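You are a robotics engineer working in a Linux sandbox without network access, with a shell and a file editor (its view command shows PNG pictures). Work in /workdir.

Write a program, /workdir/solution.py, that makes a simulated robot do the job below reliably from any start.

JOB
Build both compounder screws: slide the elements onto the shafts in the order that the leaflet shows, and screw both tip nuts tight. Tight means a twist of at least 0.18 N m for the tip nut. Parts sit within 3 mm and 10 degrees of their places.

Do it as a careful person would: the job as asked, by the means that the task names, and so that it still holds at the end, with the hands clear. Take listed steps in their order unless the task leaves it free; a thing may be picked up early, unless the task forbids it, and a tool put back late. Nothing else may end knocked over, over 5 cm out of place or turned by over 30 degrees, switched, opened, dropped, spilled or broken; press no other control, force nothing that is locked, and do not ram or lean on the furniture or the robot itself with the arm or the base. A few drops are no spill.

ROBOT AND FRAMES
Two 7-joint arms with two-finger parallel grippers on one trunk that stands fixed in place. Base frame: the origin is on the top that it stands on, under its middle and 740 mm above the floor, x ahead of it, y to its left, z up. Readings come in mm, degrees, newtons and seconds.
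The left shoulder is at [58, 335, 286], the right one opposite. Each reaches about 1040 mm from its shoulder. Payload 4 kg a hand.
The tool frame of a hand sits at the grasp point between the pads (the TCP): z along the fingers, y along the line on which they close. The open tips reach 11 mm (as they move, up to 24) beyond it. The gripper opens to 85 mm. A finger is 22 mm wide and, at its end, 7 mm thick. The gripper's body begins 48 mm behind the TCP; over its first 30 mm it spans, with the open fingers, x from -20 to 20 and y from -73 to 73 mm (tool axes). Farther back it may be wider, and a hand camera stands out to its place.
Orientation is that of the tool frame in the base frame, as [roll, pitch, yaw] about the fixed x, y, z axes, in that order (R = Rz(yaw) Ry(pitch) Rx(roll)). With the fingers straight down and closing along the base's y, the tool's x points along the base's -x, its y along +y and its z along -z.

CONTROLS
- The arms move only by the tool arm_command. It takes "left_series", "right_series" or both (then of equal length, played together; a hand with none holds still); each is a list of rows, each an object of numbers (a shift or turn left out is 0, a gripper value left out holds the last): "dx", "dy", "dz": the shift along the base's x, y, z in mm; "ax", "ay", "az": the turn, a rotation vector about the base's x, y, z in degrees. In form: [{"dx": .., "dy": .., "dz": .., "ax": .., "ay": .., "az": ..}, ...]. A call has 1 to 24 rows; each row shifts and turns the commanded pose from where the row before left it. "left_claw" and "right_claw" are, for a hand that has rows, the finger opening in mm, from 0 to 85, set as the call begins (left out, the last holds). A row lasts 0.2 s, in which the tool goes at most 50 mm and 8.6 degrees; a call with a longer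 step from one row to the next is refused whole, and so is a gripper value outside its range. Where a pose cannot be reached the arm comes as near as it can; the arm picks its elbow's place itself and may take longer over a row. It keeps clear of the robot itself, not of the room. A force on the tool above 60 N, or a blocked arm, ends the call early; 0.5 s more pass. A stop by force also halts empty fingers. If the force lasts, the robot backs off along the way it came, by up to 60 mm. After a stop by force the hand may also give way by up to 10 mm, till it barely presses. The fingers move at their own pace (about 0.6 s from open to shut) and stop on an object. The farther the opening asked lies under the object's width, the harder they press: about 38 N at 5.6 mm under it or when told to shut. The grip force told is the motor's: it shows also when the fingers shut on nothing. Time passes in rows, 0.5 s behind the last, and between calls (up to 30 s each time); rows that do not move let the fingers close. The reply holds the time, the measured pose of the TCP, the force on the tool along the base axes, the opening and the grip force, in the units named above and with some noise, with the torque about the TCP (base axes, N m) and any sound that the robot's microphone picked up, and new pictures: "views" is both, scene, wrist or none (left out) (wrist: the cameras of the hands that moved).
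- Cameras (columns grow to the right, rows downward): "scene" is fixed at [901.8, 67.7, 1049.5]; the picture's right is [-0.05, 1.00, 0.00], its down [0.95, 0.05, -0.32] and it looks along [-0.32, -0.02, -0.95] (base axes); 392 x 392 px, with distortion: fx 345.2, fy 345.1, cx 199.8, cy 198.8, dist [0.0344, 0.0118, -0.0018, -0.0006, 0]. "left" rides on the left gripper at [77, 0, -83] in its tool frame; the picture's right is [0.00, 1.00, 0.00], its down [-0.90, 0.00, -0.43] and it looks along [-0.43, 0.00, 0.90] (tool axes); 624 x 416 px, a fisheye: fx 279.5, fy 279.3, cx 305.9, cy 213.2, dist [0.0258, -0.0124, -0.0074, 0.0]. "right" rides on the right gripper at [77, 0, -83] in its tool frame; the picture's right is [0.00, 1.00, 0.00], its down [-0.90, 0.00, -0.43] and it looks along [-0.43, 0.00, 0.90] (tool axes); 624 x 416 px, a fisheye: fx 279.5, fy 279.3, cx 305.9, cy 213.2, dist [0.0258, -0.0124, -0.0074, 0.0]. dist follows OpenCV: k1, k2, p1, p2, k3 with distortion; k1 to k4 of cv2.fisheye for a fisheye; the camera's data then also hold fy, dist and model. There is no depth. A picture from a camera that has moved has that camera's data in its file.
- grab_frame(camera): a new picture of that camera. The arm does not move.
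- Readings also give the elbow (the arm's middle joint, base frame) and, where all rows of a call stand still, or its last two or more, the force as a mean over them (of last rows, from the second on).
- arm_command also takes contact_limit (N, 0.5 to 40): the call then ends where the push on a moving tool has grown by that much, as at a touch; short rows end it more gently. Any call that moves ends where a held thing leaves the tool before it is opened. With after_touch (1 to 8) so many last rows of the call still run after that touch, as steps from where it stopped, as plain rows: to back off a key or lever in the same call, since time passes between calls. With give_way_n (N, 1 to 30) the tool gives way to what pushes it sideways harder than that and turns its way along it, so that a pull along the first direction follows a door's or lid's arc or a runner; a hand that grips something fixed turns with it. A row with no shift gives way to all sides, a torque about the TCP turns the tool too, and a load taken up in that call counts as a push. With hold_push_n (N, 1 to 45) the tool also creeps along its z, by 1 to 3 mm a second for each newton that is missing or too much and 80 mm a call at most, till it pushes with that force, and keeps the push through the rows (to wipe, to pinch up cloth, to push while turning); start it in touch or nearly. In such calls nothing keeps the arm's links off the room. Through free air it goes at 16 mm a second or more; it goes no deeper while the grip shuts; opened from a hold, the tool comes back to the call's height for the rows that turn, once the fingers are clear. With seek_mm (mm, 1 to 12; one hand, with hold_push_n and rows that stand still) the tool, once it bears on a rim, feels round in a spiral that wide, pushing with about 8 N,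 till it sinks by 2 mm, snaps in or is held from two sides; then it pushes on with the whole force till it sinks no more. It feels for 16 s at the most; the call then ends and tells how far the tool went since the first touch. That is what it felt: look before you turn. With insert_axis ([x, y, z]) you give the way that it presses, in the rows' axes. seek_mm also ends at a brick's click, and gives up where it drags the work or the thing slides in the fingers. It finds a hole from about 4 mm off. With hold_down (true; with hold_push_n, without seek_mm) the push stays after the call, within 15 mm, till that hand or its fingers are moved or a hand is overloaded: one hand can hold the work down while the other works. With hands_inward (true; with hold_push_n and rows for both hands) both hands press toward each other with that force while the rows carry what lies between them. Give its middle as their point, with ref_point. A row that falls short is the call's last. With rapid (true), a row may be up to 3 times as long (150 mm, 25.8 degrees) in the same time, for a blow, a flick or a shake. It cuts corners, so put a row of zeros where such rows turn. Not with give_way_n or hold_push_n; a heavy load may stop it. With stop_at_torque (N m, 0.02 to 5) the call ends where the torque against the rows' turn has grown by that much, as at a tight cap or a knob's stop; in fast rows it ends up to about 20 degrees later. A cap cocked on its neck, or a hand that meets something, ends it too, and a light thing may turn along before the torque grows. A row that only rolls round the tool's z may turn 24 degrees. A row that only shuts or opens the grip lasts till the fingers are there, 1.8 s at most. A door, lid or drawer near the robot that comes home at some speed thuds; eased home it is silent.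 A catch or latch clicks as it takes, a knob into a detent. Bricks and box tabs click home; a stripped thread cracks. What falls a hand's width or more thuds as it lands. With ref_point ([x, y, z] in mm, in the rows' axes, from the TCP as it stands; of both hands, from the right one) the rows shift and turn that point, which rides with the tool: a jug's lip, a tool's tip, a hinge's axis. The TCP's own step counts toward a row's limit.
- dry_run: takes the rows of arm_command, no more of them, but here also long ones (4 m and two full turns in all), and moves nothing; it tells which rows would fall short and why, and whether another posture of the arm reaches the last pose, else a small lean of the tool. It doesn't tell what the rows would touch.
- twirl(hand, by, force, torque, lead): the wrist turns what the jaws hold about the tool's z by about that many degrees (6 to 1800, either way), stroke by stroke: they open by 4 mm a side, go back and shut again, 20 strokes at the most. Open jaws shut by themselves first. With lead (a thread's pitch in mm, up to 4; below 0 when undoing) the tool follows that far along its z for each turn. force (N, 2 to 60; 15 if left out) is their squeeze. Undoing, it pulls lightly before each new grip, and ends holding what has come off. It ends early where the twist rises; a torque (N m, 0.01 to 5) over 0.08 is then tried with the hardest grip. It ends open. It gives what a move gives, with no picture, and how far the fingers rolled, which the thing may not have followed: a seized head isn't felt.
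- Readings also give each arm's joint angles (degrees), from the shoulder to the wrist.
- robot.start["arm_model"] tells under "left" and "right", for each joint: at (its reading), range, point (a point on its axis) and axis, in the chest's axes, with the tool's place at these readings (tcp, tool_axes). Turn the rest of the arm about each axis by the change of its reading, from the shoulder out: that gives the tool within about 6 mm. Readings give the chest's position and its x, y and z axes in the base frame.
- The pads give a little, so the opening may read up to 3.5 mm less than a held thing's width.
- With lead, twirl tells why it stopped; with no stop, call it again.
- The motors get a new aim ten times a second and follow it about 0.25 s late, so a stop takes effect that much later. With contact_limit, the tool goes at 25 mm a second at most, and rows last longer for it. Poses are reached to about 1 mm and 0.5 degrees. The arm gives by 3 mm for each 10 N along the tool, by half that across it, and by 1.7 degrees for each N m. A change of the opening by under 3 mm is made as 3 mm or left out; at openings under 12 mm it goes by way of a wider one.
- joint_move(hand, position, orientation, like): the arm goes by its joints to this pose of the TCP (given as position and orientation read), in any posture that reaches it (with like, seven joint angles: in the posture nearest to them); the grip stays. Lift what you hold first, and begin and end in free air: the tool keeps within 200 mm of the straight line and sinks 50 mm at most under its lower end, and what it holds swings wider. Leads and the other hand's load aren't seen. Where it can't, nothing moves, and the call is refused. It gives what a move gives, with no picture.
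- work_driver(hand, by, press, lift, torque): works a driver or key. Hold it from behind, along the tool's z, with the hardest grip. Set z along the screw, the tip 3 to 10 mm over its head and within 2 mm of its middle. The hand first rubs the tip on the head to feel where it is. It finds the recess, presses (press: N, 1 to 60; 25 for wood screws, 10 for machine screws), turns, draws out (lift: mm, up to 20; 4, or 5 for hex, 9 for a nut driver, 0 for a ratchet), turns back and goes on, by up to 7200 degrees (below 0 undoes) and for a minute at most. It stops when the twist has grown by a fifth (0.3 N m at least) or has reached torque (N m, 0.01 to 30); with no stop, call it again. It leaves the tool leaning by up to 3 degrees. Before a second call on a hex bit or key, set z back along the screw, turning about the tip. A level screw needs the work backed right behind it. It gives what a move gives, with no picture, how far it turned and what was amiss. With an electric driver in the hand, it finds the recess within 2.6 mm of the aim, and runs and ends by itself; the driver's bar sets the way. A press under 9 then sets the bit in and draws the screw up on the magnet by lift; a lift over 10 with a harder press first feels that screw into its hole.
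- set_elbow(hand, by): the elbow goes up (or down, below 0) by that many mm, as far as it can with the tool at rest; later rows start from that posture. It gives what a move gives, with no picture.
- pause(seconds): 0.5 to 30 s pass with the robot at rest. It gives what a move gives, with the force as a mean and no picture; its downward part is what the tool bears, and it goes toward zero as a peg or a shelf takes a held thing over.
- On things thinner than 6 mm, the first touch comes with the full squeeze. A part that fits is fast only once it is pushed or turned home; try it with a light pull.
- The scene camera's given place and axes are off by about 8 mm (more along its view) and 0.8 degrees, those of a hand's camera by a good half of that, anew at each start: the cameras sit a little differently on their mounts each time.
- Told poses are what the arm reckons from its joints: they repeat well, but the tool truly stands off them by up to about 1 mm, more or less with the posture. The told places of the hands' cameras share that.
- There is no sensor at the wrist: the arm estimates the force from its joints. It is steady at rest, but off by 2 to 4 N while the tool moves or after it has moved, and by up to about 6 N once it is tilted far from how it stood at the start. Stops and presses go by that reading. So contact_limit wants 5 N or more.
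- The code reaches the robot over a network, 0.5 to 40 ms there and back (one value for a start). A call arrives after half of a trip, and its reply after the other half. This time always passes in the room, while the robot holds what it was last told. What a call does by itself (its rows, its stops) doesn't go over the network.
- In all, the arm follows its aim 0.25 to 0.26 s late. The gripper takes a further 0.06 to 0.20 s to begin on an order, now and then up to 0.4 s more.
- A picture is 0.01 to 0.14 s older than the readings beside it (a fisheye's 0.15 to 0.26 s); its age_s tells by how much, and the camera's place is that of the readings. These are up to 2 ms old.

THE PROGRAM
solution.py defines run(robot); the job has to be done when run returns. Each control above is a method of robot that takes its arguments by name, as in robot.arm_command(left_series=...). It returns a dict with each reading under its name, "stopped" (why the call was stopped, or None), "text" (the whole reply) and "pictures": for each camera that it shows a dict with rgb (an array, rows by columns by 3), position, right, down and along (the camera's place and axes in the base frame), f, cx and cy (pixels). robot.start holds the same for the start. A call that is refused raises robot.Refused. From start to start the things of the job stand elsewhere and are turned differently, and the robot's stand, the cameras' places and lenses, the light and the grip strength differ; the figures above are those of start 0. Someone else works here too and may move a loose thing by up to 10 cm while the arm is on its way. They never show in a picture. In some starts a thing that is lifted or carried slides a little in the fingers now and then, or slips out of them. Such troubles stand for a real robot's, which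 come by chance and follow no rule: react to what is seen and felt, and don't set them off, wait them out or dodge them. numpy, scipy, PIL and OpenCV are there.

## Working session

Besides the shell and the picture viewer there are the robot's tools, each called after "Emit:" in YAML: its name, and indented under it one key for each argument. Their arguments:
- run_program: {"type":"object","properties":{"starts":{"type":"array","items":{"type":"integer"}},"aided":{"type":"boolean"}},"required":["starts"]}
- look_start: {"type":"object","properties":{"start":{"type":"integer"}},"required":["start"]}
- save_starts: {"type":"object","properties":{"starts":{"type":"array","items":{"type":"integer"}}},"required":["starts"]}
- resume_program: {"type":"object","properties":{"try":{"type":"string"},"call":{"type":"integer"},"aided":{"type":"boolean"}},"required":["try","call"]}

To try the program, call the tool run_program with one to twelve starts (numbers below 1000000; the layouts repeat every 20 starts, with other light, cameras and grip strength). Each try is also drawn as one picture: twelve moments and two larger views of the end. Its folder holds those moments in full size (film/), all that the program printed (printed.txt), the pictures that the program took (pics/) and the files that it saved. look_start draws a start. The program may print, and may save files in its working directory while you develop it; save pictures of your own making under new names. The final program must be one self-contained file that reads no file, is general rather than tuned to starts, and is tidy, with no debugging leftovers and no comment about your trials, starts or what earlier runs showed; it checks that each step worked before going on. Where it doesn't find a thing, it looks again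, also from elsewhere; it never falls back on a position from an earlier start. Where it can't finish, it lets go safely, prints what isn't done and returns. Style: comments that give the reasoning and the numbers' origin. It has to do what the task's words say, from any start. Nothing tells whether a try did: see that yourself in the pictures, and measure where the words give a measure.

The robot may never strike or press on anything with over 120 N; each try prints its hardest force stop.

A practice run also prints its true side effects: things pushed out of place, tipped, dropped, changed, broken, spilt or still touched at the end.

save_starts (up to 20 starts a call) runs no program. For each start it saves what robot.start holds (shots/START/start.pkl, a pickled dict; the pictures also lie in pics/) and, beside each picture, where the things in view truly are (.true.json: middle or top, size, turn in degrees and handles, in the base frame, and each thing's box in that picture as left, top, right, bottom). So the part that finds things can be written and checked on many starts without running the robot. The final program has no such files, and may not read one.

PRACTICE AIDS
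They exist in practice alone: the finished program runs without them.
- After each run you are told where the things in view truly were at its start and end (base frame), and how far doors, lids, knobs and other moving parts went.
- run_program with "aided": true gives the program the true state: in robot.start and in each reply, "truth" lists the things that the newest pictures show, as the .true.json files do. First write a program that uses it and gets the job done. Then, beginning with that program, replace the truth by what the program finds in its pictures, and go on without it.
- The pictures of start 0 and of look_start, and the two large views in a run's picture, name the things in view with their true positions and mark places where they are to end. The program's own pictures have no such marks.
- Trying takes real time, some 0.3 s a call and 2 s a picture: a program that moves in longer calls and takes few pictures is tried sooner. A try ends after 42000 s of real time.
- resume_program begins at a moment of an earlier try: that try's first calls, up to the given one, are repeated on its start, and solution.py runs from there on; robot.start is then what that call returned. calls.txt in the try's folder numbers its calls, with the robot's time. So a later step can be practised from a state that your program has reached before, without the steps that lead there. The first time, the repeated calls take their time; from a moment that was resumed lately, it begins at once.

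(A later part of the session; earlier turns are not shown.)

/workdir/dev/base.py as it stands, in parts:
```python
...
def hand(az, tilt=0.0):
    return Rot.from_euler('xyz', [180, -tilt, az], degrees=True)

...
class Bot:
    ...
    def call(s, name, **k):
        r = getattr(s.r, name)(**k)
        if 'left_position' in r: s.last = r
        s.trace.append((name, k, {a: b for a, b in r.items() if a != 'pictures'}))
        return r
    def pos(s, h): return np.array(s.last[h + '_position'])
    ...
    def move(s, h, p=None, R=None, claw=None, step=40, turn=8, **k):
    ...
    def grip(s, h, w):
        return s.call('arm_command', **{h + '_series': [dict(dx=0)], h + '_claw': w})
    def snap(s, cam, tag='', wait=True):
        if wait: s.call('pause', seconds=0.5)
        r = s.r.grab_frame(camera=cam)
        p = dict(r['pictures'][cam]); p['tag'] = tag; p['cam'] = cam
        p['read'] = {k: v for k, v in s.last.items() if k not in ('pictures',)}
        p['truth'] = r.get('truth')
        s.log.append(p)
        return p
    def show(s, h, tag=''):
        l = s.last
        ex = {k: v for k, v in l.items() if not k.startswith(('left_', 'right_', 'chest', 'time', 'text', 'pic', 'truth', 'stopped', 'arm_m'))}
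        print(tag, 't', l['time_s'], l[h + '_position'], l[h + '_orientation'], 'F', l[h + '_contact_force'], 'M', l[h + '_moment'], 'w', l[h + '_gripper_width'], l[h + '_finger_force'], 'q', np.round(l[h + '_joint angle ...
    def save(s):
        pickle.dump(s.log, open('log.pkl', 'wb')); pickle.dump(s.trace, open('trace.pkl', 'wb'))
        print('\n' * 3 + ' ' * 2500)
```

Emit:
run_program:
  starts: [0]
  aided: true

```text
start 0: the program ran to its end; ended at 282 s after 259 calls; force stops 0; side effects: none; picture: runs/005_start0/film.png
truly, at the start (base frame, mm): screw shaft stand middle [595.0, -11.0, 88.0], turned 2.0 degrees; long conveying element middle [201.0, -78.0, 19.0], turned 171.0 degrees; long conveying element middle [574.0, 169.0, 15.0], turned -75.0 degrees; short conveying element middle [283.0, -146.0, 13.0], turned -122.0 degrees; short conveying element middle [266.0, -322.0, 9.0], turned -58.0 degrees; kneading block middle [248.0, -219.0, 17.0], turned 37.0 degrees; kneading block middle [746.0, 397.0, 17.0], turned 41.0 degrees; long conveying element middle [321.0, -46.0, 19.0], turned 176.0 degrees; long conveying element middle [664.0, 364.0, 19.0], turned -42.0 degrees; toothed mixing element middle [784.0, 231.0, 12.0], turned 41.0 degrees; toothed mixing element middle [848.0, 331.0, 12.0], turned 157.0 degrees; short conveying element middle [648.0, 299.0, 13.0], turned 42.0 degrees; short conveying element middle [409.0, -147.0, 13.0], turned -41.0 degrees; tip nut middle [724.0, 179.0, 18.0], turned 41.0 degrees; tip nut middle [498.0, -143.0, 14.0], turned -123.0 degrees; compounder screw leaflet middle [272.0, 279.0, 133.0], turned 41.0 degrees
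truly, at the end (base frame, mm): screw shaft stand middle [595.0, -11.0, 88.0], turned 2.0 degrees; long conveying element middle [201.0, -78.0, 19.0], turned 171.0 degrees; long conveying element middle [545.0, -12.0, 43.0], turned -178.0 degrees; short conveying element middle [283.0, -146.0, 13.0], turned -122.0 degrees; short conveying element middle [266.0, -322.0, 9.0], turned -58.0 degrees; kneading block middle [248.0, -219.0, 17.0], turned 37.0 degrees; kneading block middle [748.0, 396.0, 17.0], turned 41.0 degrees; long conveying element middle [321.0, -46.0, 19.0], turned 176.0 degrees; long conveying element middle [664.0, 364.0, 19.0], turned -42.0 degrees; toothed mixing element middle [763.0, 297.0, 12.0], turned 36.0 degrees; toothed mixing element middle [848.0, 331.0, 12.0], turned 157.0 degrees; short conveying element middle [545.0, -12.0, 67.0], turned 2.0 degrees; short conveying element middle [409.0, -147.0, 13.0], turned -41.0 degrees; tip nut middle [724.0, 179.0, 18.0], turned 41.0 degrees; tip nut middle [498.0, -143.0, 14.0], turned -123.0 degrees; first element tray middle [269.0, -127.0, 6.0], turned 40.0 degrees
```

```bash
cd /workdir; d=$(ls -d runs/* | tail -1); echo $d; cut -c1-260 $d/printed.txt
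```

```text
runs/005_start0
like [ 10.  13.   0.  91.   4.  57. -12.]
 t 8.9 [559.6, 257.0, 329.8] [-179.9, -20.1, -0.1] F [-0.7, 0.6, 1.2] M [-0.19, -0.04, -0.13] w 85.2 0.1 q [  9  13  -1  91   5  56 -12]  
long 90 w 34.8 37.7 34.8 before [574.0, 169.0, 15.0] -75.0 after ('long ', [574.0, 170.0, 25.0], -75.0, 0) [573.4, 169.8, 49.5] [-179.8, 0.0, 15.0]
long 60 w 34.4 37.4 34.4 before [574.0, 170.0, 15.0] -75.0 after ('long ', [574.0, 170.0, 25.0], -75.0, 0) [573.7, 169.9, 48.7] [179.7, -0.1, -15.1]
long 30 w 34.4 37.8 34.4 before [574.0, 170.0, 15.0] -75.0 after ('long ', [574.0, 170.0, 25.0], -75.0, 0) [573.1, 170.1, 48.9] [-180.0, 0.0, -44.9]
long 0 w 34.8 37.5 34.8 before [574.0, 170.0, 15.0] -75.0 after ('long ', [574.0, 170.0, 24.0], -75.0, 0) [573.5, 169.7, 48.6] [-179.9, 0.1, -75.0]
long 150 w 34.4 37.8 34.4 before [574.0, 170.0, 15.0] -75.0 after ('long ', [575.0, 170.0, 25.0], -74.0, 0) [574.3, 169.6, 49.2] [179.9, 0.0, 75.0]
long 120 w 34.4 38.0 34.4 before [575.0, 170.0, 15.0] -74.0 after ('long ', [574.0, 171.0, 24.0], -74.0, 0) [574.1, 170.9, 48.4] [-179.8, 0.1, 46.3]
short 90 w 34.8 37.8 34.8 before [648.0, 299.0, 13.0] 42.0 after ('short', [649.0, 300.0, 23.0], 42.0, 0) [648.6, 299.4, 41.2] [179.8, -0.3, -47.8]
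short 60 w 34.4 37.6 34.4 before [648.0, 300.0, 13.0] 42.0 after ('short', [649.0, 300.0, 24.0], 42.0, 0) [648.6, 300.0, 41.2] [-179.9, 0.0, -78.1]
short 30 w 34.4 37.7 34.4 before [649.0, 300.0, 13.0] 42.0 after ('short', [649.0, 299.0, 23.0], 42.0, 0) [648.9, 300.3, 40.7] [-179.8, -0.1, 71.7]
short 0 w 34.8 37.4 34.8 before [649.0, 299.0, 13.0] 42.0 after ('short', [649.0, 299.0, 23.0], 42.0, 0) [649.4, 299.1, 40.4] [-179.8, -0.3, 42.2]
short 150 w 34.4 37.2 34.4 before [649.0, 299.0, 13.0] 42.0 after ('short', [649.0, 299.0, 23.0], 42.0, 0) [648.4, 298.3, 40.5] [-179.9, 0.5, 12.1]
short 120 w 34.4 37.7 34.4 before [649.0, 299.0, 13.0] 42.0 after ('short', [649.0, 300.0, 24.0], 42.0, 0) [648.7, 299.5, 41.6] [-179.8, 0.2, -17.6]
knead 90 w 34.8 37.7 34.8 before [746.0, 397.0, 17.0] 41.0 after ('knead', [746.0, 397.0, 27.0], 41.0, 0) [745.4, 397.4, 48.1] [-179.8, 0.1, -48.7]
knead 60 w 34.4 37.3 34.4 before [746.0, 397.0, 17.0] 41.0 after ('knead', [747.0, 397.0, 27.0], 41.0, 0) [746.3, 396.9, 49.8] [179.9, 0.0, -78.9]
knead 30 w 34.4 38.1 34.4 before [747.0, 397.0, 17.0] 42.0 after ('knead', [747.0, 397.0, 26.0], 41.0, 0) [746.8, 397.4, 49.7] [179.8, 0.1, 71.8]
knead 0 w 34.8 37.3 34.8 before [747.0, 397.0, 17.0] 41.0 after ('knead', [747.0, 396.0, 26.0], 41.0, 0) [747.3, 396.5, 48.0] [179.8, 0.0, 41.1]
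knead 150 w 34.4 37.3 34.4 before [748.0, 396.0, 17.0] 41.0 after ('knead', [747.0, 396.0, 26.0], 41.0, 0) [747.0, 395.8, 47.7] [-180.0, 0.0, 11.1]
knead 120 w 34.4 37.1 34.4 before [748.0, 396.0, 17.0] 41.0 after ('knead', [747.0, 396.0, 27.0], 41.0, 0) [746.7, 396.2, 48.5] [-179.9, 0.0, -19.1]
tooth 90 w 0.0 28.1 0.0 before [784.0, 231.0, 12.0] 41.0 after ('tooth', [760.0, 298.0, 12.0], 37.0, 0) [786.0, 229.9, 42.9] [180.0, -0.2, -49.1]
tooth 60 w 34.4 37.3 34.4 before [760.0, 298.0, 12.0] 37.0 after ('tooth', [760.0, 297.0, 22.0], 37.0, 0) [759.7, 297.7, 38.9] [179.9, 0.1, -83.1]
tooth 30 w 34.4 37.9 34.4 before [761.0, 297.0, 12.0] 37.0 after ('tooth', [761.0, 297.0, 22.0], 37.0, 0) [761.3, 296.9, 38.7] [179.9, -0.2, 66.8]
tooth 0 w 34.8 37.1 34.8 before [762.0, 297.0, 12.0] 37.0 after ('tooth', [762.0, 297.0, 21.0], 37.0, 0) [761.1, 296.7, 38.7] [-179.8, 0.1, 37.1]
tooth 150 w 34.4 37.9 34.4 before [762.0, 297.0, 12.0] 37.0 after ('tooth', [762.0, 297.0, 20.0], 37.0, 0) [761.9, 296.9, 38.2] [179.7, 0.2, 6.8]
tooth 120 w 34.4 37.5 34.4 before [762.0, 297.0, 12.0] 37.0 after ('tooth', [762.0, 297.0, 21.0], 37.0, 0) [761.9, 297.5, 38.2] [179.8, -0.3, -22.9]
CALLS 215
grip t 237.0 [575.0, 169.9, 39.8] [-179.7, -0.3, 16.0] F [1.8, 2.0, 1.0] M [-0.28, 0.13, -0.05] w 34.8 37.8 q [ 20  48   5  86  -4  46 -30]  {"left joints allow a turn about the tool's z of": [250.0, -180.0], 'hardest press of base, trunk or arm so far': '51 N
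 t 242.2 [545.1, -12.3, 239.9] [179.9, 0.1, -87.9] F [0.0, 4.1, -0.7] M [-0.46, 0.25, -0.1] w 34.8 37.7 q [ 27  44 -18  56  13  82  46]  {"left joints allow a turn about the tool's z of": [140.0, -250.0], 'hardest press of base, trunk or arm so far': '51 N'}
 t 244.0 [545.8, -12.3, 220.0] [179.9, -0.4, -88.3] F [0.2, 0.6, -0.4] M [-0.13, 0.13, -0.08] w 34.8 37.5 q [ 27  44 -18  59  13  79  46]  {'hardest press of base, trunk or arm so far': '51 N'}
('long ', [546.0, -12.0, 195.0], -178.0, 0)
down t 245.2 [544.4, -12.7, 211.1] [179.8, 0.2, -87.7] F [1.5, 0.6, 0.1] M [-0.07, 0.21, 0.07] w 34.8 37.6 q [ 27  45 -18  59  13  78  45]  {"left joints allow a turn about the tool's z of": [150.0, -250.0], 'hardest press of base, trunk or arm so far': '51 N'
('long ', [545.0, -13.0, 186.0], -178.0, 1)
down t 246.3 [545.9, -13.0, 200.7] [179.9, 0.2, -88.3] F [0.9, 0.3, 0.4] M [-0.09, 0.15, 0.01] w 34.8 37.9 q [ 27  45 -18  60  13  76  45]  {"left joints allow a turn about the tool's z of": [150.0, -250.0], 'hardest press of base, trunk or arm so far': '51 N'
('long ', [546.0, -13.0, 176.0], -178.0, 1)
STOP stopped in row 3 (left hand): the force on the tool changed by as much as was asked; the commanded pose now lies on the row's line, as far along as the tool got
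down t 247.7 [544.3, -12.0, 197.2] [-179.7, -0.2, -87.8] F [0.6, 1.0, -2.0] M [-0.08, 0.02, -0.08] w 34.8 37.5 q [ 27  45 -18  62  13  75  44] stopped in row 3 (left hand): the force on the tool changed by as much as was asked; the commanded pose now lies on t
('long ', [545.0, -12.0, 172.0], -178.0, 0)
open t 249.6 [544.8, -12.8, 197.4] [-179.9, 0.0, -87.8] F [0.3, 1.4, -0.3] M [-0.13, 0.09, -0.04] w 50.0 0.1 q [ 27  45 -18  61  13  75  45]  {"left joints allow a turn about the tool's z of": [150.0, -250.0], 'hardest press of base, trunk or arm so far': '51 
 t 250.6 [544.7, -12.7, 197.3] [-179.9, 0.0, -87.8] F [0.3, 1.4, -0.3] M [-0.13, 0.09, -0.03] w 50.0 0.0 q [ 27  45 -18  61  13  75  45]  {'hardest press of base, trunk or arm so far': '51 N'}
('long ', [545.0, -12.0, 43.0], -177.0, 0)
grip t 259.7 [649.2, 299.3, 31.8] [-180.0, 0.0, -47.8] F [0.0, 2.1, -0.3] M [-0.31, -0.07, -0.08] w 34.8 38.1 q [-1 54 -8 73  8 53 40]  {"left joints allow a turn about the tool's z of": [160.0, -260.0], 'hardest press of base, trunk or arm so far': '51 N'}
 t 263.7 [544.7, -12.3, 239.3] [179.9, -0.1, -88.0] F [-0.2, 0.8, -0.8] M [-0.09, -0.01, -0.08] w 34.8 37.9 q [ 27  44 -19  56  13  82  46]  {"left joints allow a turn about the tool's z of": [140.0, -250.0], 'hardest press of base, trunk or arm so far': '51 N
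 t 265.6 [545.3, -12.2, 209.2] [179.9, -0.2, -87.9] F [-1.7, 1.5, 0.1] M [-0.25, -0.12, 0.0] w 34.8 37.7 q [ 27  45 -18  60  13  77  45]  {'hardest press of base, trunk or arm so far': '51 N'}
('short', [545.0, -12.0, 191.0], 2.0, 0)
down t 266.7 [544.8, -13.0, 198.6] [179.9, 0.4, -88.4] F [0.6, 1.0, -0.4] M [-0.08, 0.09, -0.04] w 34.8 37.7 q [ 27  45 -18  60  13  76  45]  {"left joints allow a turn about the tool's z of": [150.0, -250.0], 'hardest press of base, trunk or arm so far': '51 
('short', [545.0, -13.0, 180.0], 1.0, 0)
down t 267.8 [545.4, -12.7, 189.1] [-179.6, -0.1, -87.9] F [0.3, 2.2, 1.6] M [-0.29, 0.07, 0.05] w 34.8 38.0 q [ 27  45 -18  62  14  74  44]  {"left joints allow a turn about the tool's z of": [150.0, -250.0], 'hardest press of base, trunk or arm so far': '51 
('short', [546.0, -13.0, 171.0], 2.0, 0)
STOP stopped in row 3 (left hand): the force on the tool changed by as much as was asked; the commanded pose now lies on the row's line, as far along as the tool got
down t 269.1 [544.5, -12.5, 184.3] [179.9, -0.2, -87.9] F [-1.5, 1.6, 2.0] M [-0.13, -0.1, 0.03] w 34.8 38.1 q [ 27  46 -18  63  13  74  44] stopped in row 3 (left hand): the force on the tool changed by as much as was asked; the commanded pose now lies on the
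('short', [545.0, -12.0, 166.0], 2.0, 0)
open t 271.1 [544.9, -12.7, 184.7] [179.9, -0.2, -87.9] F [-0.7, 1.9, 0.8] M [-0.29, 0.05, 0.02] w 49.6 0.0 q [ 27  46 -18  62  13  74  44]  {"left joints allow a turn about the tool's z of": [150.0, -250.0], 'hardest press of base, trunk or arm so far': '51 N
 t 272.1 [544.9, -12.7, 184.7] [179.9, -0.2, -87.9] F [-0.7, 1.9, 0.8] M [-0.28, 0.05, 0.02] w 49.6 0.0 q [ 27  46 -18  62  13  74  44]  {'hardest press of base, trunk or arm so far': '51 N'}
('long ', [545.0, -12.0, 43.0], -178.0, 0)
STOP stopped in row 8 (left hand): the force on the tool changed by as much as was asked; the commanded pose now lies on the row's line, as far along as the tool got
palm t 279.5 [545.3, -12.9, 128.0] [-179.8, 0.1, -87.9] F [1.0, 1.6, 0.5] M [-0.22, 0.26, -0.1] w 49.6 0.1 q [ 27  49 -17  67  14  66  43] stopped in row 8 (left hand): the force on the tool changed by as much as was asked; the commanded pose now lies on the r



                                                                                                                                                                                                                                                                    
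```

```bash
cd /workdir; python3 - <<'E'
import pickle,numpy as np
from scipy.spatial.transform import Rotation as Rot
T=pickle.load(open('runs/005_start0/trace.pkl','rb'))
prev=None;keys=set();pt=None
cmd=None;E=[]
for i,(n,k,r) in enumerate(T):
    hp=r.get('hardest press of base, trunk or arm so far')
    if hp!=prev: print(i,hp,r['left_position'],r['left_elbow'],r['left_joint angles'],r['left_contact_force']); prev=hp
    for a in r:
        if a not in keys and i: print(i,'newkey',a,r[a])
        keys.add(a)
    t=[t['centre'] for t in r['truth'] if 'tooth' in t['name']]
    if t and pt and np.abs(np.array(t[0])-pt).max()>20: print(i,'tooth',pt,t[0],T[i-1][2]['left_position'],r['left_position'],r['time_s'])
    if t: pt=t[0]
    if n=='joint_move': cmd=np.array(k['position']);Rc=Rot.from_euler('xyz',k['orientation'],degrees=True)
    if n=='arm_command':
        for w in k['left_series']:
            cmd=cmd+[w.get(a,0) for a in('dx','dy','dz')]; Rc=Rot.from_rotvec([w.get(a,0) for a in('ax','ay','az')],degrees=True)*Rc
    e=np.r_[r['left_position']-cmd,(Rot.from_euler('xyz',r['left_orientation'],degrees=True)*Rc.inv()).as_rotvec(degrees=True)]
    if i<22 or 205<i<232: print(i,n,r['time_s'],e.round(1),np.round([sum(w.get(a,0) for w in k.get('left_series',[])) for a in('dx','dy','dz')],1),bool(r['stopped']))
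E
```

```text
0 joint_move 8.9 [-0.4  0.  -0.2  0.1 -0.1 -0.1] [0 0 0] False
1 newkey left_mean force [-0.9, 0.29, 0.7]
1 newkey right_mean force [0.01, -0.03, -0.08]
1 pause 9.9 [-0.3  0.2 -0.6  0.1 -0.  -0.1] [0 0 0] False
2 newkey left joints allow a turn about the tool's z of [250.0, -180.0]
2 arm_command 11.8 [ 0.3 -0.6 -0.1 -0.2  0.1 -0.1] [  14.3  -88.2 -249.4] False
3 arm_command 13.0 [-0.3  0.3  0.1  0.1  0.1 -0.1] [ -0.6   0.8 -41.5] False
4 arm_command 14.6 [-0.3  0.3  0.4 -0.1  0.1 -0.1] [0 0 0] False
5 arm_command 15.3 [-0.3  0.1 -0.4  0.   0.2 -0.2] [ 0.  0. 10.] False
6 pause 16.4 [-0.3  0.2  0.4  0.   0.1 -0.1] [0 0 0] False
7 arm_command 17.1 [-0.4  0.2  0.4  0.   0.1 -0.1] [0. 0. 0.] False
8 arm_command 18.0 [-0.1  0.1  0.5  0.   0.1 -0.2] [  0.   0. -10.] False
9 arm_command 18.9 [ 0.   0.1  0.6  0.   0.1 -0.2] [0 0 0] False
10 arm_command 19.6 [-0.6 -0.1  0.4 -0.1  0.1 -0.2] [ 0.  0. 40.] False
11 arm_command 20.9 [-0.4  0.4  0.3  0.2 -0.   0.1] [0.9 0.5 0.5] False
12 arm_command 22.0 [-1.1  0.3  0.3 -0.   0.   0. ] [ -0.2  -0.5 -40.9] False
13 arm_command 23.6 [-0.4 -0.1  0.3 -0.2 -0.1  0. ] [0 0 0] False
14 arm_command 24.3 [-0.7  0.3  0.  -0.2 -0.1  0. ] [ 0.  0. 10.] False
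15 arm_command 25.0 [-1.   0.3  0.4 -0.2 -0.1  0. ] [0. 0. 0.] False
16 arm_command 25.9 [-0.8  0.4  0.1 -0.1  0.   0. ] [  0.   0. -10.] False
17 arm_command 26.8 [-0.8  0.3  0.1 -0.1  0.   0. ] [0 0 0] False
18 arm_command 27.5 [-0.3  0.5  0.3 -0.1 -0.1  0. ] [ 0.  0. 40.] False
19 arm_command 28.8 [-0.1 -0.1  0.2 -0.1 -0.  -0.1] [-0.1 -0.1  1. ] False
20 arm_command 29.9 [-0.8 -0.1  0.3 -0.1 -0.   0. ] [ -0.2   0.6 -40.9] False
21 arm_command 31.1 [-1.  -0.   0.3 -0.1 -0.   0. ] [0 0 0] False
155 38 N [783.9, 231.0, 73.6] [473.0, 280.8, 348.1] [7.6, 81.6, -8.7, 2.3, 8.7, 95.7, 41.1] [-0.7, 1.2, -0.6]
155 newkey the left upper arm leant on something, up to 39 N 
155 newkey hardest press of base, trunk or arm so far 38 N
155 tooth [784.0, 231.0, 12.0] [772.0, 265.0, 12.0] [746.9, 395.6, 118.7] [783.9, 231.0, 73.6] 176.4
156 51 N [787.0, 231.3, 33.8] [475.1, 280.9, 332.0] [7.4, 83.8, -5.6, 4.2, 5.6, 91.7, 41.0] [0.5, 1.9, 1.9]
156 newkey the left upper arm leant on something, up to 52 N 
156 tooth [772.0, 265.0, 12.0] [760.0, 298.0, 12.0] [783.9, 231.0, 73.6] [787.0, 231.3, 33.8] 177.5
157 newkey the left upper arm leant on something, up to 51 N 
160 newkey the left upper arm leant on something, up to 47 N 
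206 arm_command 231.4 [-2.4  1.6  0.1 -0.1 -0.2  0. ] [-185.7 -127.8  113.1] False
207 arm_command 233.4 [-0.5  2.3  1.1  0.1 -0.1  0.1] [  -0.4    1.2 -142. ] False
208 arm_command 234.6 [-0.8  2.1  0.6 -0.2  0.2  0.2] [ -1.9  -0.7 -42. ] False
209 arm_command 235.4 [-1.2  2.   1.6  0.1 -0.1  0.2] [0.3 0.2 0.5] False
210 arm_command 237.0 [-0.8  2.   1.4  0.2 -0.   0.2] [0 0 0] False
211 arm_command 238.7 [-1.6  1.8  1.5  0.2  0.   0.2] [0.000e+00 1.000e-01 2.002e+02] False
212 arm_command 242.2 [-1.5  2.2  1.4  0.1 -0.1  0.3] [-2.920e+01 -1.825e+02 -1.000e-01] False
213 arm_command 243.0 [-0.4  2.8  2.4 -0.3  0.   0.1] [ -0.1  -0.4 -19.9] False
214 pause 244.0 [-0.7  2.6  1.4 -0.3  0.   0. ] [0 0 0] False
215 arm_command 245.2 [-1.3  2.6  1.5 -0.1  0.2  0.3] [-0.8 -0.4 -9. ] False
216 arm_command 246.3 [-0.4  2.3  1.2  0.1  0.3  0. ] [  0.6   0.  -10.1] False
217 newkey stopped in row 3 (left hand) the force on the tool changed by as much as was asked; the commanded pose now lies on the row's line, as far along as the tool got
217 arm_command 247.7 [-1.1  3.   7.4 -0.1  0.   0.2] [-0.9  0.3 -9.7] True
218 pause 248.7 [-0.8  2.7  7.5  0.1  0.2  0.2] [0 0 0] False
219 arm_command 249.6 [-0.6  2.2  7.6  0.1  0.2  0.2] [0 0 0] False
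220 pause 250.6 [-0.7  2.3  7.5  0.1  0.2  0.2] [0 0 0] False
221 arm_command 251.5 [-0.9  2.2  7.6 -0.   0.2  0.1] [ 0.3  0.  42.7] False
222 pause 252.5 [-0.6  2.6  6.9 -0.   0.2  0.1] [0 0 0] False
223 arm_command 254.8 [-1.   2.8  6.7 -0.4 -0.  -0.1] [103.9 311.4 -19.4] False
224 arm_command 256.3 [-1.3  1.9  7.1  0.1  0.   0.1] [   0.4   -0.2 -147.8] False
225 arm_command 257.4 [-1.2  2.3  6.4  0.1  0.  -0.2] [  0.3   0.9 -41.4] False
226 arm_command 258.1 [-1.   2.6  7.1  0.1  0.   0. ] [-0.1 -0.4  0.7] False
227 arm_command 259.7 [-1.   2.6  7.2  0.1  0.   0. ] [0 0 0] False
228 arm_command 261.4 [-1.   1.7  6.6  0.1  0.   0. ] [-2.000e-01 -3.000e-01  2.082e+02] False
229 arm_command 263.7 [-1.3  2.1  5.9  0.   0.   0. ] [-104.  -310.8    0.6] False
230 arm_command 264.6 [-0.9  2.7  6.8 -0.2  0.1  0.1] [  0.3  -0.4 -31.3] False
231 pause 265.6 [-1.   2.6  7.1 -0.2  0.1  0.1] [0 0 0] False
239 newkey stopped in row 8 (left hand) the force on the tool changed by as much as was asked; the commanded pose now lies on the row's line, as far along as the tool got
```

```bash
cd /workdir
cat > dev/e4.py <<'E'
def near(b,p):
    t=min(b.last['truth'],key=lambda t:np.linalg.norm(np.array(t['centre'])-p))
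    return t['name'][:5],t['centre'],t['yaw'],t['tilt']
def run(robot):
    b = Bot(robot)
    try:
        h='right'
        b.move(h,[480,-250,290],hand(90,0)); b.show(h); print(b.last['right_elbow'])
        b.call('set_elbow',hand=h,by=300); b.show(h,'elbow'); print(b.last['right_elbow'])
        b.move(h,[498,-143,250],hand(-30,0)); b.show(h); print(b.last['right_elbow'])
        b.call('set_elbow',hand=h,by=300); b.show(h,'elbow'); print(b.last['right_elbow'])
        b.call('set_elbow',hand=h,by=300); b.show(h,'elbow'); print(b.last['right_elbow'])
        b.snap('scene')
        b.move(h,[498,-143,80],hand(-30,0),claw=45); b.snap(h,'nut')
        b.move(h,[498,-143,26],hand(-30,0),step=15); b.snap(h,'nut')
        b.move(h,[498,-143,15],hand(-30,0),step=1,contact_limit=6); b.show(h,'table')
        b.move(h,[498,-143,25],hand(-30,0),step=15)
        b.grip(h,0); b.show(h,'grip'); b.snap(h,'held')
        b.move(h,[498,-143,230]); S=np.array([545,-12.3])
        b.move(h,[*S,210],hand(-30,0)); b.snap(h,'over'); b.show(h); print(near(b,b.pos(h)))
        off=np.array(near(b,b.pos(h))[1][:2])-S
        b.move(h,b.pos(h)-[*off,5]); b.snap('scene'); print(near(b,b.pos(h)))
        b.move(h,b.pos(h)-[0,0,20],step=1,contact_limit=6); b.show(h,'touch'); print(near(b,b.pos(h)))
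        print('CALLS',len(b.trace)+len(b.log))
        for i in range(10):
            b.call('twirl',hand=h,by=360,force=15,torque=0.25,lead=1.25); b.show(h,'twirl'); print(near(b,[*S,185]))
            if b.last['stopped']: break
        print(b.last['text'])
        b.snap(h,'done')
        b.move(h,b.pos(h)+[0,0,50])
        b.snap(h,'done')
        # push test: is the stand loose?
        b.move(h,[545,-90,240],hand(0,0),claw=0); b.move(h,[560,-120,140],hand(90,0)); b.move(h,[595,-85,140],hand(90,0)); b.move(h,[595,-85,32],hand(90,0),step=15)
        b.move(h,[595,-55,32],step=2,contact_limit=25); b.show(h,'push'); print(near(b,[595,-11,88]))
        b.move(h,[595,-90,32]); b.move(h,[595,-90,140])
    finally:
        b.save()
E
cat dev/base.py dev/e4.py > solution.py
```

```text
(no output)
```

Emit:
run_program:
  starts: [0]
  aided: true

```text
start 0: the program ran to its end; ended at 247 s after 44 calls; force stops 0; side effects: none; picture: runs/006_start0/film.png
truly, at the start (base frame, mm): screw shaft stand middle [595.0, -11.0, 88.0], turned 2.0 degrees; long conveying element middle [201.0, -78.0, 19.0], turned 171.0 degrees; long conveying element middle [574.0, 169.0, 15.0], turned -75.0 degrees; short conveying element middle [283.0, -146.0, 13.0], turned -122.0 degrees; short conveying element middle [266.0, -322.0, 9.0], turned -58.0 degrees; kneading block middle [248.0, -219.0, 17.0], turned 37.0 degrees; kneading block middle [746.0, 397.0, 17.0], turned 41.0 degrees; long conveying element middle [321.0, -46.0, 19.0], turned 176.0 degrees; long conveying element middle [664.0, 364.0, 19.0], turned -42.0 degrees; toothed mixing element middle [784.0, 231.0, 12.0], turned 41.0 degrees; toothed mixing element middle [848.0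, 331.0, 12.0], turned 157.0 degrees; short conveying element middle [648.0, 299.0, 13.0], turned 42.0 degrees; short conveying element middle [409.0, -147.0, 13.0], turned -41.0 degrees; tip nut middle [724.0, 179.0, 18.0], turned 41.0 degrees; tip nut middle [498.0, -143.0, 14.0], turned -123.0 degrees; compounder screw leaflet middle [272.0, 279.0, 133.0], turned 41.0 degrees
truly, at the end (base frame, mm): screw shaft stand middle [594.0, -9.0, 88.0], turned 2.0 degrees; long conveying element middle [201.0, -78.0, 19.0], turned 171.0 degrees; long conveying element middle [574.0, 169.0, 15.0], turned -75.0 degrees; short conveying element middle [283.0, -146.0, 13.0], turned -122.0 degrees; short conveying element middle [266.0, -322.0, 9.0], turned -58.0 degrees; kneading block middle [248.0, -219.0, 17.0], turned 37.0 degrees; kneading block middle [746.0, 397.0, 17.0], turned 41.0 degrees; long conveying element middle [321.0, -46.0, 19.0], turned 176.0 degrees; long conveying element middle [664.0, 364.0, 19.0], turned -42.0 degrees; toothed mixing element middle [784.0, 231.0, 12.0], turned 41.0 degrees; toothed mixing element middle [848.0, 331.0, 12.0], turned 157.0 degrees; short conveying element middle [648.0, 299.0, 13.0], turned 42.0 degrees; short conveying element middle [409.0, -147.0, 13.0], turned -41.0 degrees; tip nut middle [724.0, 179.0, 18.0], turned 41.0 degrees; tip nut middle [544.0, -11.0, 178.0], turned -121.0 degrees; compounder screw leaflet middle [272.0, 279.0, 133.0], turned 41.0 degrees
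```

```bash
cd /workdir; d=$(ls -d runs/* | tail -1); echo $d; cut -c1-520 $d/printed.txt | grep -v '^left_'
```

```text
runs/006_start0
 t 2.9 [480.0, -250.4, 289.6] [-179.8, 0.1, 89.8] F [0.9, 0.1, -0.3] M [0.06, 0.23, 0.0] w 85.2 0.1 q [-23  25 -51  87  20  77  60]  {"right joints allow a turn about the tool's z of": [260.0, -150.0]}
[216.9, -406.0, 669.1]
elbow t 4.6 [480.0, -250.5, 289.7] [-179.8, 0.0, 90.0] F [0.8, -0.5, -0.7] M [0.21, 0.29, 0.02] w 85.2 0.0 q [ -9  20 -27  88   9  75  71]  {'right hand out of reach, approached as far as the arm can': 'row 1'}
[196.9, -357.0, 683.0]
 t 8.4 [498.0, -143.3, 250.0] [179.9, 0.0, -30.0] F [-0.2, 0.0, -1.5] M [0.03, -0.01, -0.13] w 85.2 0.0 q [ 21  26  -2  84   1  70 -54]  {"right joints allow a turn about the tool's z of": [180.0, -280.0]}
[231.0, -269.2, 665.0]
elbow t 9.2 [497.9, -143.0, 249.9] [179.9, 0.1, -29.9] F [0.1, -0.2, -1.0] M [0.07, 0.1, -0.1] w 85.2 0.0 q [ 21  26  -2  84   1  70 -54]  {'right hand out of reach, approached as far as the arm can': 'row 1'}
[231.0, -269.2, 665.0]
elbow t 10.0 [497.9, -143.0, 250.0] [179.9, 0.0, -29.9] F [0.0, -0.2, -1.3] M [0.07, 0.06, -0.1] w 85.2 0.1 q [ 21  26  -2  84   1  70 -54]  {'right hand out of reach, approached as far as the arm can': 'row 1'}
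[231.0, -269.2, 665.0]
STOP stopped in row 9 (right hand): the force on the tool changed by as much as was asked; the commanded pose now lies on the row's line, as far along as the tool got
table t 18.2 [498.3, -142.5, 21.8] [180.0, 0.0, -30.2] F [-0.5, -0.3, 0.4] M [0.13, 0.07, -0.03] w 45.2 0.1 q [ 22  44  -1 100   1  36 -54] stopped in row 9 (right hand): the force on the tool changed by as much as was asked; the commanded pose now lies on the row's line, as far along as the tool got {"right joints allow a turn about the tool's z of": [170.0, -280.0]}
grip t 20.1 [497.7, -143.7, 24.8] [180.0, 0.0, -30.1] F [0.0, -0.3, -0.9] M [0.12, 0.18, -0.14] w 26.8 38.4 q [ 22  44  -1 100   1  36 -54]  {"right joints allow a turn about the tool's z of": [170.0, -280.0]}
 t 25.4 [544.6, -11.5, 209.7] [180.0, 0.0, -29.6] F [0.9, -0.3, -0.5] M [0.15, 0.24, -0.02] w 26.8 37.7 q [ 33  41  -1  64   1  75 -63]  
('tip n', [544.0, -11.0, 199.0], -123.0, 1)
('tip n', [545.0, -13.0, 194.0], -123.0, 1)
STOP stopped in row 11 (right hand): the force on the tool changed by as much as was asked; the commanded pose now lies on the row's line, as far along as the tool got
touch t 29.9 [545.2, -12.6, 197.2] [-179.9, 0.1, -29.6] F [0.9, 0.8, 1.9] M [0.17, 0.25, 0.17] w 26.8 37.6 q [ 32  42  -1  66   1  73 -63] stopped in row 11 (right hand): the force on the tool changed by as much as was asked; the commanded pose now lies on the row's line, as far along as the tool got {"right joints allow a turn about the tool's z of": [140.0, -270.0]}
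('tip n', [545.0, -12.0, 186.0], -124.0, 0)
CALLS 26
twirl t 61.8 [544.2, -11.8, 196.0] [-179.9, 0.0, -30.3] F [-0.6, -0.2, -0.2] M [0.11, -0.05, -0.04] w 40.8 0.0 q [ 34  42   2  66  -2  72 -62]  {'fingers rolled': 360.0, 'strokes': 4}
('tip n', [545.0, -12.0, 185.0], -125.0, 0)
twirl t 93.6 [545.3, -12.4, 195.0] [179.7, -0.3, -30.4] F [1.1, 0.7, -1.2] M [-0.04, 0.27, -0.08] w 40.8 0.2 q [ 36  42   4  66  -3  73 -62]  {'fingers rolled': 360.0, 'strokes': 4}
('tip n', [545.0, -12.0, 183.0], -126.0, 0)
twirl t 125.8 [544.8, -11.5, 194.6] [179.5, -0.1, -30.6] F [0.3, -0.1, -1.0] M [0.15, 0.12, -0.07] w 40.8 0.0 q [ 36  42   5  65  -3  73 -62]  {'fingers rolled': 360.0, 'strokes': 4}
('tip n', [545.0, -12.0, 182.0], -127.0, 0)
twirl t 157.9 [544.5, -11.5, 193.7] [179.1, -0.2, -30.6] F [1.3, 0.4, 0.2] M [-0.02, 0.19, -0.06] w 40.8 0.0 q [ 36  42   6  65  -4  74 -62]  {'fingers rolled': 360.0, 'strokes': 4}
('tip n', [545.0, -12.0, 181.0], -130.0, 0)
twirl t 190.4 [545.9, -12.2, 192.2] [178.9, -0.1, -31.1] F [0.9, 0.1, 0.1] M [0.12, 0.23, -0.03] w 40.8 0.0 q [ 37  43   7  65  -4  74 -62]  {'fingers rolled': 360.0, 'strokes': 4}
('tip n', [545.0, -12.0, 180.0], -132.0, 0)
twirl t 230.2 [544.4, -12.2, 191.6] [179.5, 1.0, 35.2] F [-0.6, -0.1, 0.0] M [0.1, -0.01, -0.07] w 40.8 0.2 q [29 43 -9 65  7 74 -2] the twist at the wrist rose to the torque asked for {'fingers rolled': 324.0, 'strokes': 5}
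('tip n', [545.0, -12.0, 178.0], -121.0, 0)
time_s: 230.2
right_position: [544.4, -12.2, 191.6]
right_orientation: [179.5, 1.0, 35.2]
right_contact_force: [-0.6, -0.1, 0.0]
right_mean force: [-0.49, -0.24, -0.08]
right_moment: [0.1, -0.01, -0.07]
right_gripper_width: 40.8
right_finger_force: 0.2
right_joint angles: [29.2, 43.1, -8.8, 64.7, 6.8, 73.7, -2.4]
right_elbow: [313.0, -195.0, 594.1]
chest position: [0.1, 0.0, 285.9]
chest axes: [[1.0, 0.0, 0.0], [0.0, 1.0, 0.0], [0.0, 0.0, 1.0]]
fingers rolled: 324.0
strokes: 5
stopped: the twist at the wrist rose to the torque asked for
STOP stopped in row 16 (right hand): the force on the tool changed by as much as was asked; the commanded pose now lies on the row's line, as far along as the tool got
push t 244.7 [598.5, -68.1, 36.7] [-179.2, -3.3, 89.9] F [1.3, -0.4, -0.2] M [0.09, 0.22, 0.1] w 0.0 24.8 q [ 14  56 -21  71  18  54  54] stopped in row 16 (right hand): the force on the tool changed by as much as was asked; the commanded pose now lies on the row's line, as far along as the tool got {"right joints allow a turn about the tool's z of": [270.0, -140.0]}
('screw', [594.0, -9.0, 88.0], 2.0, 0)



                                                                                                                                                                                                                                                                                                                                                                                                                                                                                                                                        
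```

```bash
cd /workdir
grep -n twirl runs/006_start0/calls.txt
cat > dev/e5.py <<'E'
def near(b,p):
    t=min(b.last['truth'],key=lambda t:np.linalg.norm(np.array(t['centre'])-p))
    return t['name'][:5],t['centre'],t['yaw'],t['tilt']
def run(robot):
    b = Bot(robot); h='right'; S=[545,-12,180]
    def st(tag):
        l=b.last
        print(tag,l['time_s'],l['right_position'],l['right_orientation'],l['right_contact_force'],l['right_moment'],l['right_gripper_width'],l['right_finger_force'],near(b,S),near(b,[595,-11,88])[1:],(l['stopped'] or '')[:70],{k:v for k,v in l.items() if 'sound' in k or 'hear' in k or 'rolled' in k})
    try:
        b.move(h,[545,-12.2,192],hand(130,0)); st('back')
        b.grip(h,0); st('grip')
        b.call('arm_command',right_series=[dict(az=-20,dz=-0.07)]*12,stop_at_torque=0.3); st('fast')
        for i in range(30):
            b.call('arm_command',right_series=[dict(az=-2.5)]*2); st('slow')
        b.grip(h,41); st('open')
        for t in (0.3,0.5,1.0,2.0):
            b.call('twirl',hand=h,by=90,force=30,torque=t,lead=1.25); st('twirl%g'%t)
    finally:
        b.save()
E
cat dev/base.py dev/e5.py > solution.py
```

```text
27:27 61.8 s twirl
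28:28 93.6 s twirl
29:29 125.8 s twirl
30:30 157.9 s twirl
31:31 190.4 s twirl
32:32 230.2 s twirl
```

Emit:
resume_program:
  try: "006_start0"
  call: 31
  aided: true

```text
start 0: the program ran to its end; ended at 253 s after 38 calls; force stops 0; side effects: cs tip1 is still touched; picture: runs/007_start0/film.png
truly, at the start (base frame, mm): screw shaft stand middle [595.0, -11.0, 88.0], turned 2.0 degrees; long conveying element middle [201.0, -78.0, 19.0], turned 171.0 degrees; long conveying element middle [574.0, 169.0, 15.0], turned -75.0 degrees; short conveying element middle [283.0, -146.0, 13.0], turned -122.0 degrees; short conveying element middle [266.0, -322.0, 9.0], turned -58.0 degrees; kneading block middle [248.0, -219.0, 17.0], turned 37.0 degrees; kneading block middle [746.0, 397.0, 17.0], turned 41.0 degrees; long conveying element middle [321.0, -46.0, 19.0], turned 176.0 degrees; long conveying element middle [664.0, 364.0, 19.0], turned -42.0 degrees; toothed mixing element middle [784.0, 231.0, 12.0], turned 41.0 degrees; toothed mixing element middle [848.0, 331.0, 12.0], turned 157.0 degrees; short conveying element middle [648.0, 299.0, 13.0], turned 42.0 degrees; short conveying element middle [409.0, -147.0, 13.0], turned -41.0 degrees; tip nut middle [724.0, 179.0, 18.0], turned 41.0 degrees; tip nut middle [498.0, -143.0, 14.0], turned -123.0 degrees; compounder screw leaflet middle [272.0, 279.0, 133.0], turned 41.0 degrees
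truly, at the end (base frame, mm): screw shaft stand middle [591.0, -6.0, 88.0], turned 6.0 degrees; long conveying element middle [201.0, -78.0, 19.0], turned 171.0 degrees; long conveying element middle [574.0, 169.0, 15.0], turned -75.0 degrees; short conveying element middle [283.0, -146.0, 13.0], turned -122.0 degrees; short conveying element middle [266.0, -322.0, 9.0], turned -58.0 degrees; kneading block middle [248.0, -219.0, 17.0], turned 37.0 degrees; kneading block middle [746.0, 397.0, 17.0], turned 41.0 degrees; long conveying element middle [321.0, -46.0, 19.0], turned 176.0 degrees; long conveying element middle [664.0, 364.0, 19.0], turned -42.0 degrees; toothed mixing element middle [784.0, 231.0, 12.0], turned 41.0 degrees; toothed mixing element middle [848.0, 331.0, 12.0], turned 157.0 degrees; short conveying element middle [648.0, 299.0, 13.0], turned 42.0 degrees; short conveying element middle [409.0, -147.0, 13.0], turned -41.0 degrees; tip nut middle [724.0, 179.0, 18.0], turned 41.0 degrees; tip nut middle [541.0, -11.0, 179.0], turned -79.0 degrees; compounder screw leaflet middle [272.0, 279.0, 133.0], turned 41.0 degrees
```

```bash
cd /workdir; d=$(ls -d runs/* | tail -1); echo $d; cut -c1-320 $d/printed.txt | sed 's/\.0,/,/g; s/ *$//' 
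```

```text
runs/007_start0
back 195.1 [545.7, -12.6, 192.4] [179.7, 0.1, 130.2] [1, 0.6, -1.2] [0.04, 0.13, -0.04] 40.8 0.0 ('tip n', [545, -12, 180.0], -132, 0) ([595, -11, 88.0], 2, 0)  {}
grip 196.0 [545.3, -13.1, 192.4] [179.8, 0, 130.2] [-0.5, -0.9, -0.9] [0.04, 0.21, 0.02] 26.8 38.2 ('tip n', [545, -12, 180.0], -132, 0) ([595, -11, 88.0], 2, 0)  {}
fast 200.0 [545.3, -11.4, 191.4] [179.8, -0.2, -109.8] [-2.4, -0.4, 0.2] [0.23, 0.11, -0.03] 26.4 38.3 ('tip n', [545, -12, 179.0], -11, 0) ([595, -11, 88.0], 2, 0)  {}
slow 200.9 [545.4, -11.4, 191.4] [179.8, -0.1, -114.8] [-3.7, -0.2, -0.1] [0.04, 0.15, 0.04] 26.4 37.7 ('tip n', [545, -12, 179.0], -16, 0) ([595, -11, 88.0], 2, 0)  {}
slow 201.8 [545.5, -11.5, 191.3] [179.8, -0.1, -119.8] [-3.4, -0.7, 1.4] [0.25, 0.15, 0.03] 26.4 38.1 ('tip n', [545, -12, 179.0], -21, 0) ([595, -11, 88.0], 2, 0)  {}
slow 202.8 [545.5, -11.5, 191.3] [179.8, -0.1, -124.7] [-0.6, 1.6, 0.1] [0.08, 0.1, 0.08] 26.4 38.1 ('tip n', [545, -12, 179.0], -26, 0) ([595, -11, 88.0], 2, 0)  {}
slow 203.8 [545.5, -11.6, 191.3] [179.8, 0, -130.0] [0.7, 2.5, -0.7] [0.19, 0.28, 0.05] 26.4 37.2 ('tip n', [545, -12, 179.0], -31, 0) ([595, -11, 88.0], 2, 0)  {}
slow 204.7 [545.6, -11.7, 191.3] [179.7, 0.1, -134.7] [0.2, 2.7, -1.0] [0.07, 0.15, -0.02] 26.4 37.6 ('tip n', [545, -12, 179.0], -36, 0) ([595, -11, 88.0], 2, 0)  {}
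slow 205.6 [545.6, -11.7, 191.3] [179.8, 0, -139.9] [-0.2, 3.1, -0.5] [0.2, 0.03, -0.03] 26.4 38.1 ('tip n', [545, -12, 179.0], -41, 0) ([595, -11, 88.0], 2, 0)  {}
slow 206.5 [545.7, -11.8, 191.2] [179.7, 0.1, -144.5] [0.3, 3.4, -1.5] [0.11, 0.05, -0.01] 26.4 37.7 ('tip n', [545, -12, 179.0], -45, 0) ([595, -11, 88.0], 2, 0)  {}
slow 207.4 [545.7, -11.9, 191.2] [179.7, 0.2, -149.5] [0.9, 2.6, -0.2] [0.19, 0.1, 0.1] 26.4 38.0 ('tip n', [545, -12, 179.0], -50, 0) ([595, -11, 88.0], 2, 0)  {}
slow 208.3 [545.6, -11.9, 191.3] [179.7, -0.2, -154.7] [1.1, 1.2, 1.0] [0.02, 0.2, 0.02] 26.4 37.5 ('tip n', [545, -12, 179.0], -55, 0) ([595, -11, 88.0], 2, 0)  {}
slow 209.2 [545.6, -12, 191.3] [179.7, -0.1, -159.9] [0.3, 0.9, -0.1] [0.09, 0.17, 0.07] 26.4 37.3 ('tip n', [545, -12, 179.0], -61, 0) ([595, -11, 88.0], 2, 0)  {}
slow 210.1 [545.6, -12.1, 191.3] [179.7, -0.1, -164.8] [0.8, 0.5, -0.2] [0.13, 0.25, 0.08] 26.4 38.1 ('tip n', [545, -12, 179.0], -65, 0) ([595, -11, 88.0], 2, 0)  {}
slow 211.0 [545.6, -12.2, 191.2] [179.7, -0.1, -169.7] [0.5, 0.8, -0.9] [0.06, 0.13, -0.05] 26.4 37.7 ('tip n', [545, -12, 179.0], -70, 0) ([595, -11, 88.0], 2, 0)  {}
slow 211.9 [545.6, -12.3, 191.2] [179.7, -0.1, -175.0] [0.4, 0.6, -0.8] [-0.01, 0.12, 0.03] 26.4 37.7 ('tip n', [545, -12, 179.0], -76, 0) ([595, -11, 88.0], 2, 0)  {}
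slow 212.8 [545.6, -12.4, 191.2] [179.7, -0.1, -180.0] [1.1, -0.8, -0.5] [0.12, 0.11, 0.03] 26.4 37.7 ('tip n', [545, -12, 179.0], -81, 0) ([595, -11, 88.0], 2, 0)  {}
slow 213.8 [545.8, -12.5, 191.2] [179.5, 0, 175.5] [5.9, 6, -0.8] [-0.12, 0.14, 0.06] 26.4 37.8 ('tip n', [545, -12, 179.0], -85, 0) ([595, -11, 88.0], 2, 0)  {}
slow 214.7 [545.7, -12.5, 191.2] [179.4, 0.2, 175.4] [4.8, 5.5, 0.6] [-0.04, 0.14, 0.1] 26.4 38.1 ('tip n', [545, -12, 178.0], -85, 0) ([595, -11, 88.0], 2, 0)  {}
slow 215.6 [545.3, -15.3, 191.9] [178.6, 0.9, 174.3] [9.5, 8.6, 0.4] [0.02, 0.15, 0.09] 26.4 38.2 ('tip n', [545, -15, 179.0], -86, 1) ([595, -12, 89.0], 2, 1)  {}
slow 216.5 [545.3, -17.3, 192.3] [178.4, 1.3, 173.8] [11.7, 9.2, 1.5] [0.11, 0.07, 0.01] 26.4 38.0 ('tip n', [545, -17, 179.0], -86, 1) ([595, -13, 89.0], 2, 1)  {}
slow 217.4 [544, -19.7, 192.6] [178, 1.6, 173.0] [14.2, 8.8, 2.9] [0.35, 0.06, -0.01] 26.4 38.5 ('tip n', [544, -19, 180.0], -85, 2) ([594, -13, 90.0], 3, 2)  {}
slow 218.3 [543.5, -21.3, 193.1] [177.5, 1.6, 172.1] [14.5, 9.9, 3.4] [0.37, 0.16, 0.02] 26.4 37.6 ('tip n', [544, -21, 180.0], -86, 3) ([593, -13, 90.0], 4, 3)  {}
slow 219.2 [542.3, -23.6, 193.6] [177, 1.8, 171.3] [14.5, 9.9, 5.5] [0.53, 0.06, 0.04] 26.4 37.9 ('tip n', [543, -23, 181.0], -86, 4) ([592, -12, 91.0], 5, 4)  {}
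slow 220.1 [541, -24.8, 194.0] [176.8, 2.2, 171.0] [14.5, 10.2, 7.5] [0.69, -0.05, 0.02] 26.4 38.1 ('tip n', [542, -24, 181.0], -86, 4) ([591, -13, 92.0], 6, 4)  {}
slow 221.0 [539.8, -27.2, 194.3] [176.4, 2.2, 170.1] [16.3, 10.5, 8.4] [0.65, 0.13, 0.0] 26.8 38.1 ('tip n', [541, -27, 182.0], -87, 5) ([591, -14, 93.0], 6, 5)  {}
slow 221.9 [539.4, -29.2, 195.0] [175.9, 2.4, 169.2] [15.3, 10.4, 8.9] [0.73, -0.16, -0.02] 26.8 37.3 ('tip n', [540, -28, 182.0], -88, 6) ([591, -14, 93.0], 6, 6)  {}
slow 222.9 [539, -30.2, 194.7] [175.8, 2.7, 169.2] [14.9, 10.5, 10.9] [0.65, -0.08, -0.01] 26.8 37.3 ('tip n', [540, -30, 182.0], -88, 6) ([590, -15, 93.0], 6, 6)  {}
slow 223.9 [537.9, -31.4, 195.3] [175.5, 2.7, 168.8] [15, 10.4, 11.0] [0.83, -0.19, 0.02] 26.8 37.6 ('tip n', [539, -31, 183.0], -88, 6) ([590, -16, 94.0], 6, 7)  {}
slow 224.8 [537.5, -32.4, 195.3] [175.6, 2.7, 168.2] [15, 11.6, 11.1] [0.64, -0.08, -0.03] 26.8 37.9 ('tip n', [538, -32, 183.0], -89, 7) ([589, -16, 95.0], 6, 7)  {}
slow 225.7 [536.7, -34.1, 195.7] [175.1, 2.7, 167.8] [14.3, 10.9, 11.5] [0.75, -0.25, -0.01] 26.8 37.6 ('tip n', [538, -33, 183.0], -89, 7) ([589, -17, 95.0], 6, 7)  {}
slow 226.6 [535.7, -36.1, 195.9] [175, 2.9, 166.9] [14.4, 10, 13.7] [0.89, -0.23, 0.04] 26.8 37.5 ('tip n', [537, -36, 183.0], -90, 8) ([589, -18, 96.0], 6, 8)  {}
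slow 227.5 [534.9, -38.1, 196.2] [174.6, 3.1, 166.1] [15.8, 10.2, 11.9] [0.9, -0.07, 0.03] 26.8 37.9 ('tip n', [537, -38, 184.0], -91, 9) ([589, -19, 97.0], 6, 9)  {}
open 229.3 [537.9, -32.7, 194.5] [174, 3.6, 166.8] [2.2, 6.8, -3.6] [-0.08, 0.16, 0.08] 41.2 2.6 ('tip n', [543, -25, 181.0], -90, 5) ([592, -13, 91.0], 6, 4)  {}
twirl0.3 246.5 [535.9, -14.8, 215.1] [171.6, 4.7, 168.7] [0.6, 0.6, -0.4] [0.11, 0.08, 0.05] 0.0 30.4 ('tip n', [541, -11, 179.0], -79, 0) ([591, -6, 88.0], 6, 0) the grip shut on nothing {'fingers rolled': 1.0}
twirl0.5 248.5 [535.9, -14.8, 215.1] [171.6, 4.7, 168.7] [0.6, 0.6, -0.4] [0.11, 0.1, 0.04] 0.0 30.4 ('tip n', [541, -11, 179.0], -79, 0) ([591, -6, 88.0], 6, 0) the jaws are shut, and hold nothing {'fingers rolled': 0.0}
twirl1 250.5 [535.9, -14.8, 215.1] [171.6, 4.7, 168.7] [0.8, 0.5, -0.5] [0.13, 0.13, 0.06] 0.0 30.3 ('tip n', [541, -11, 179.0], -79, 0) ([591, -6, 88.0], 6, 0) the jaws are shut, and hold nothing {'fingers rolled': 0.0}
twirl2 252.5 [535.9, -14.8, 215.1] [171.6, 4.7, 168.7] [1.3, 0.5, -0.3] [0.14, 0.2, 0.05] 0.0 30.6 ('tip n', [541, -11, 179.0], -79, 0) ([591, -6, 88.0], 6, 0) the jaws are shut, and hold nothing {'fingers rolled': 0.0}
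```

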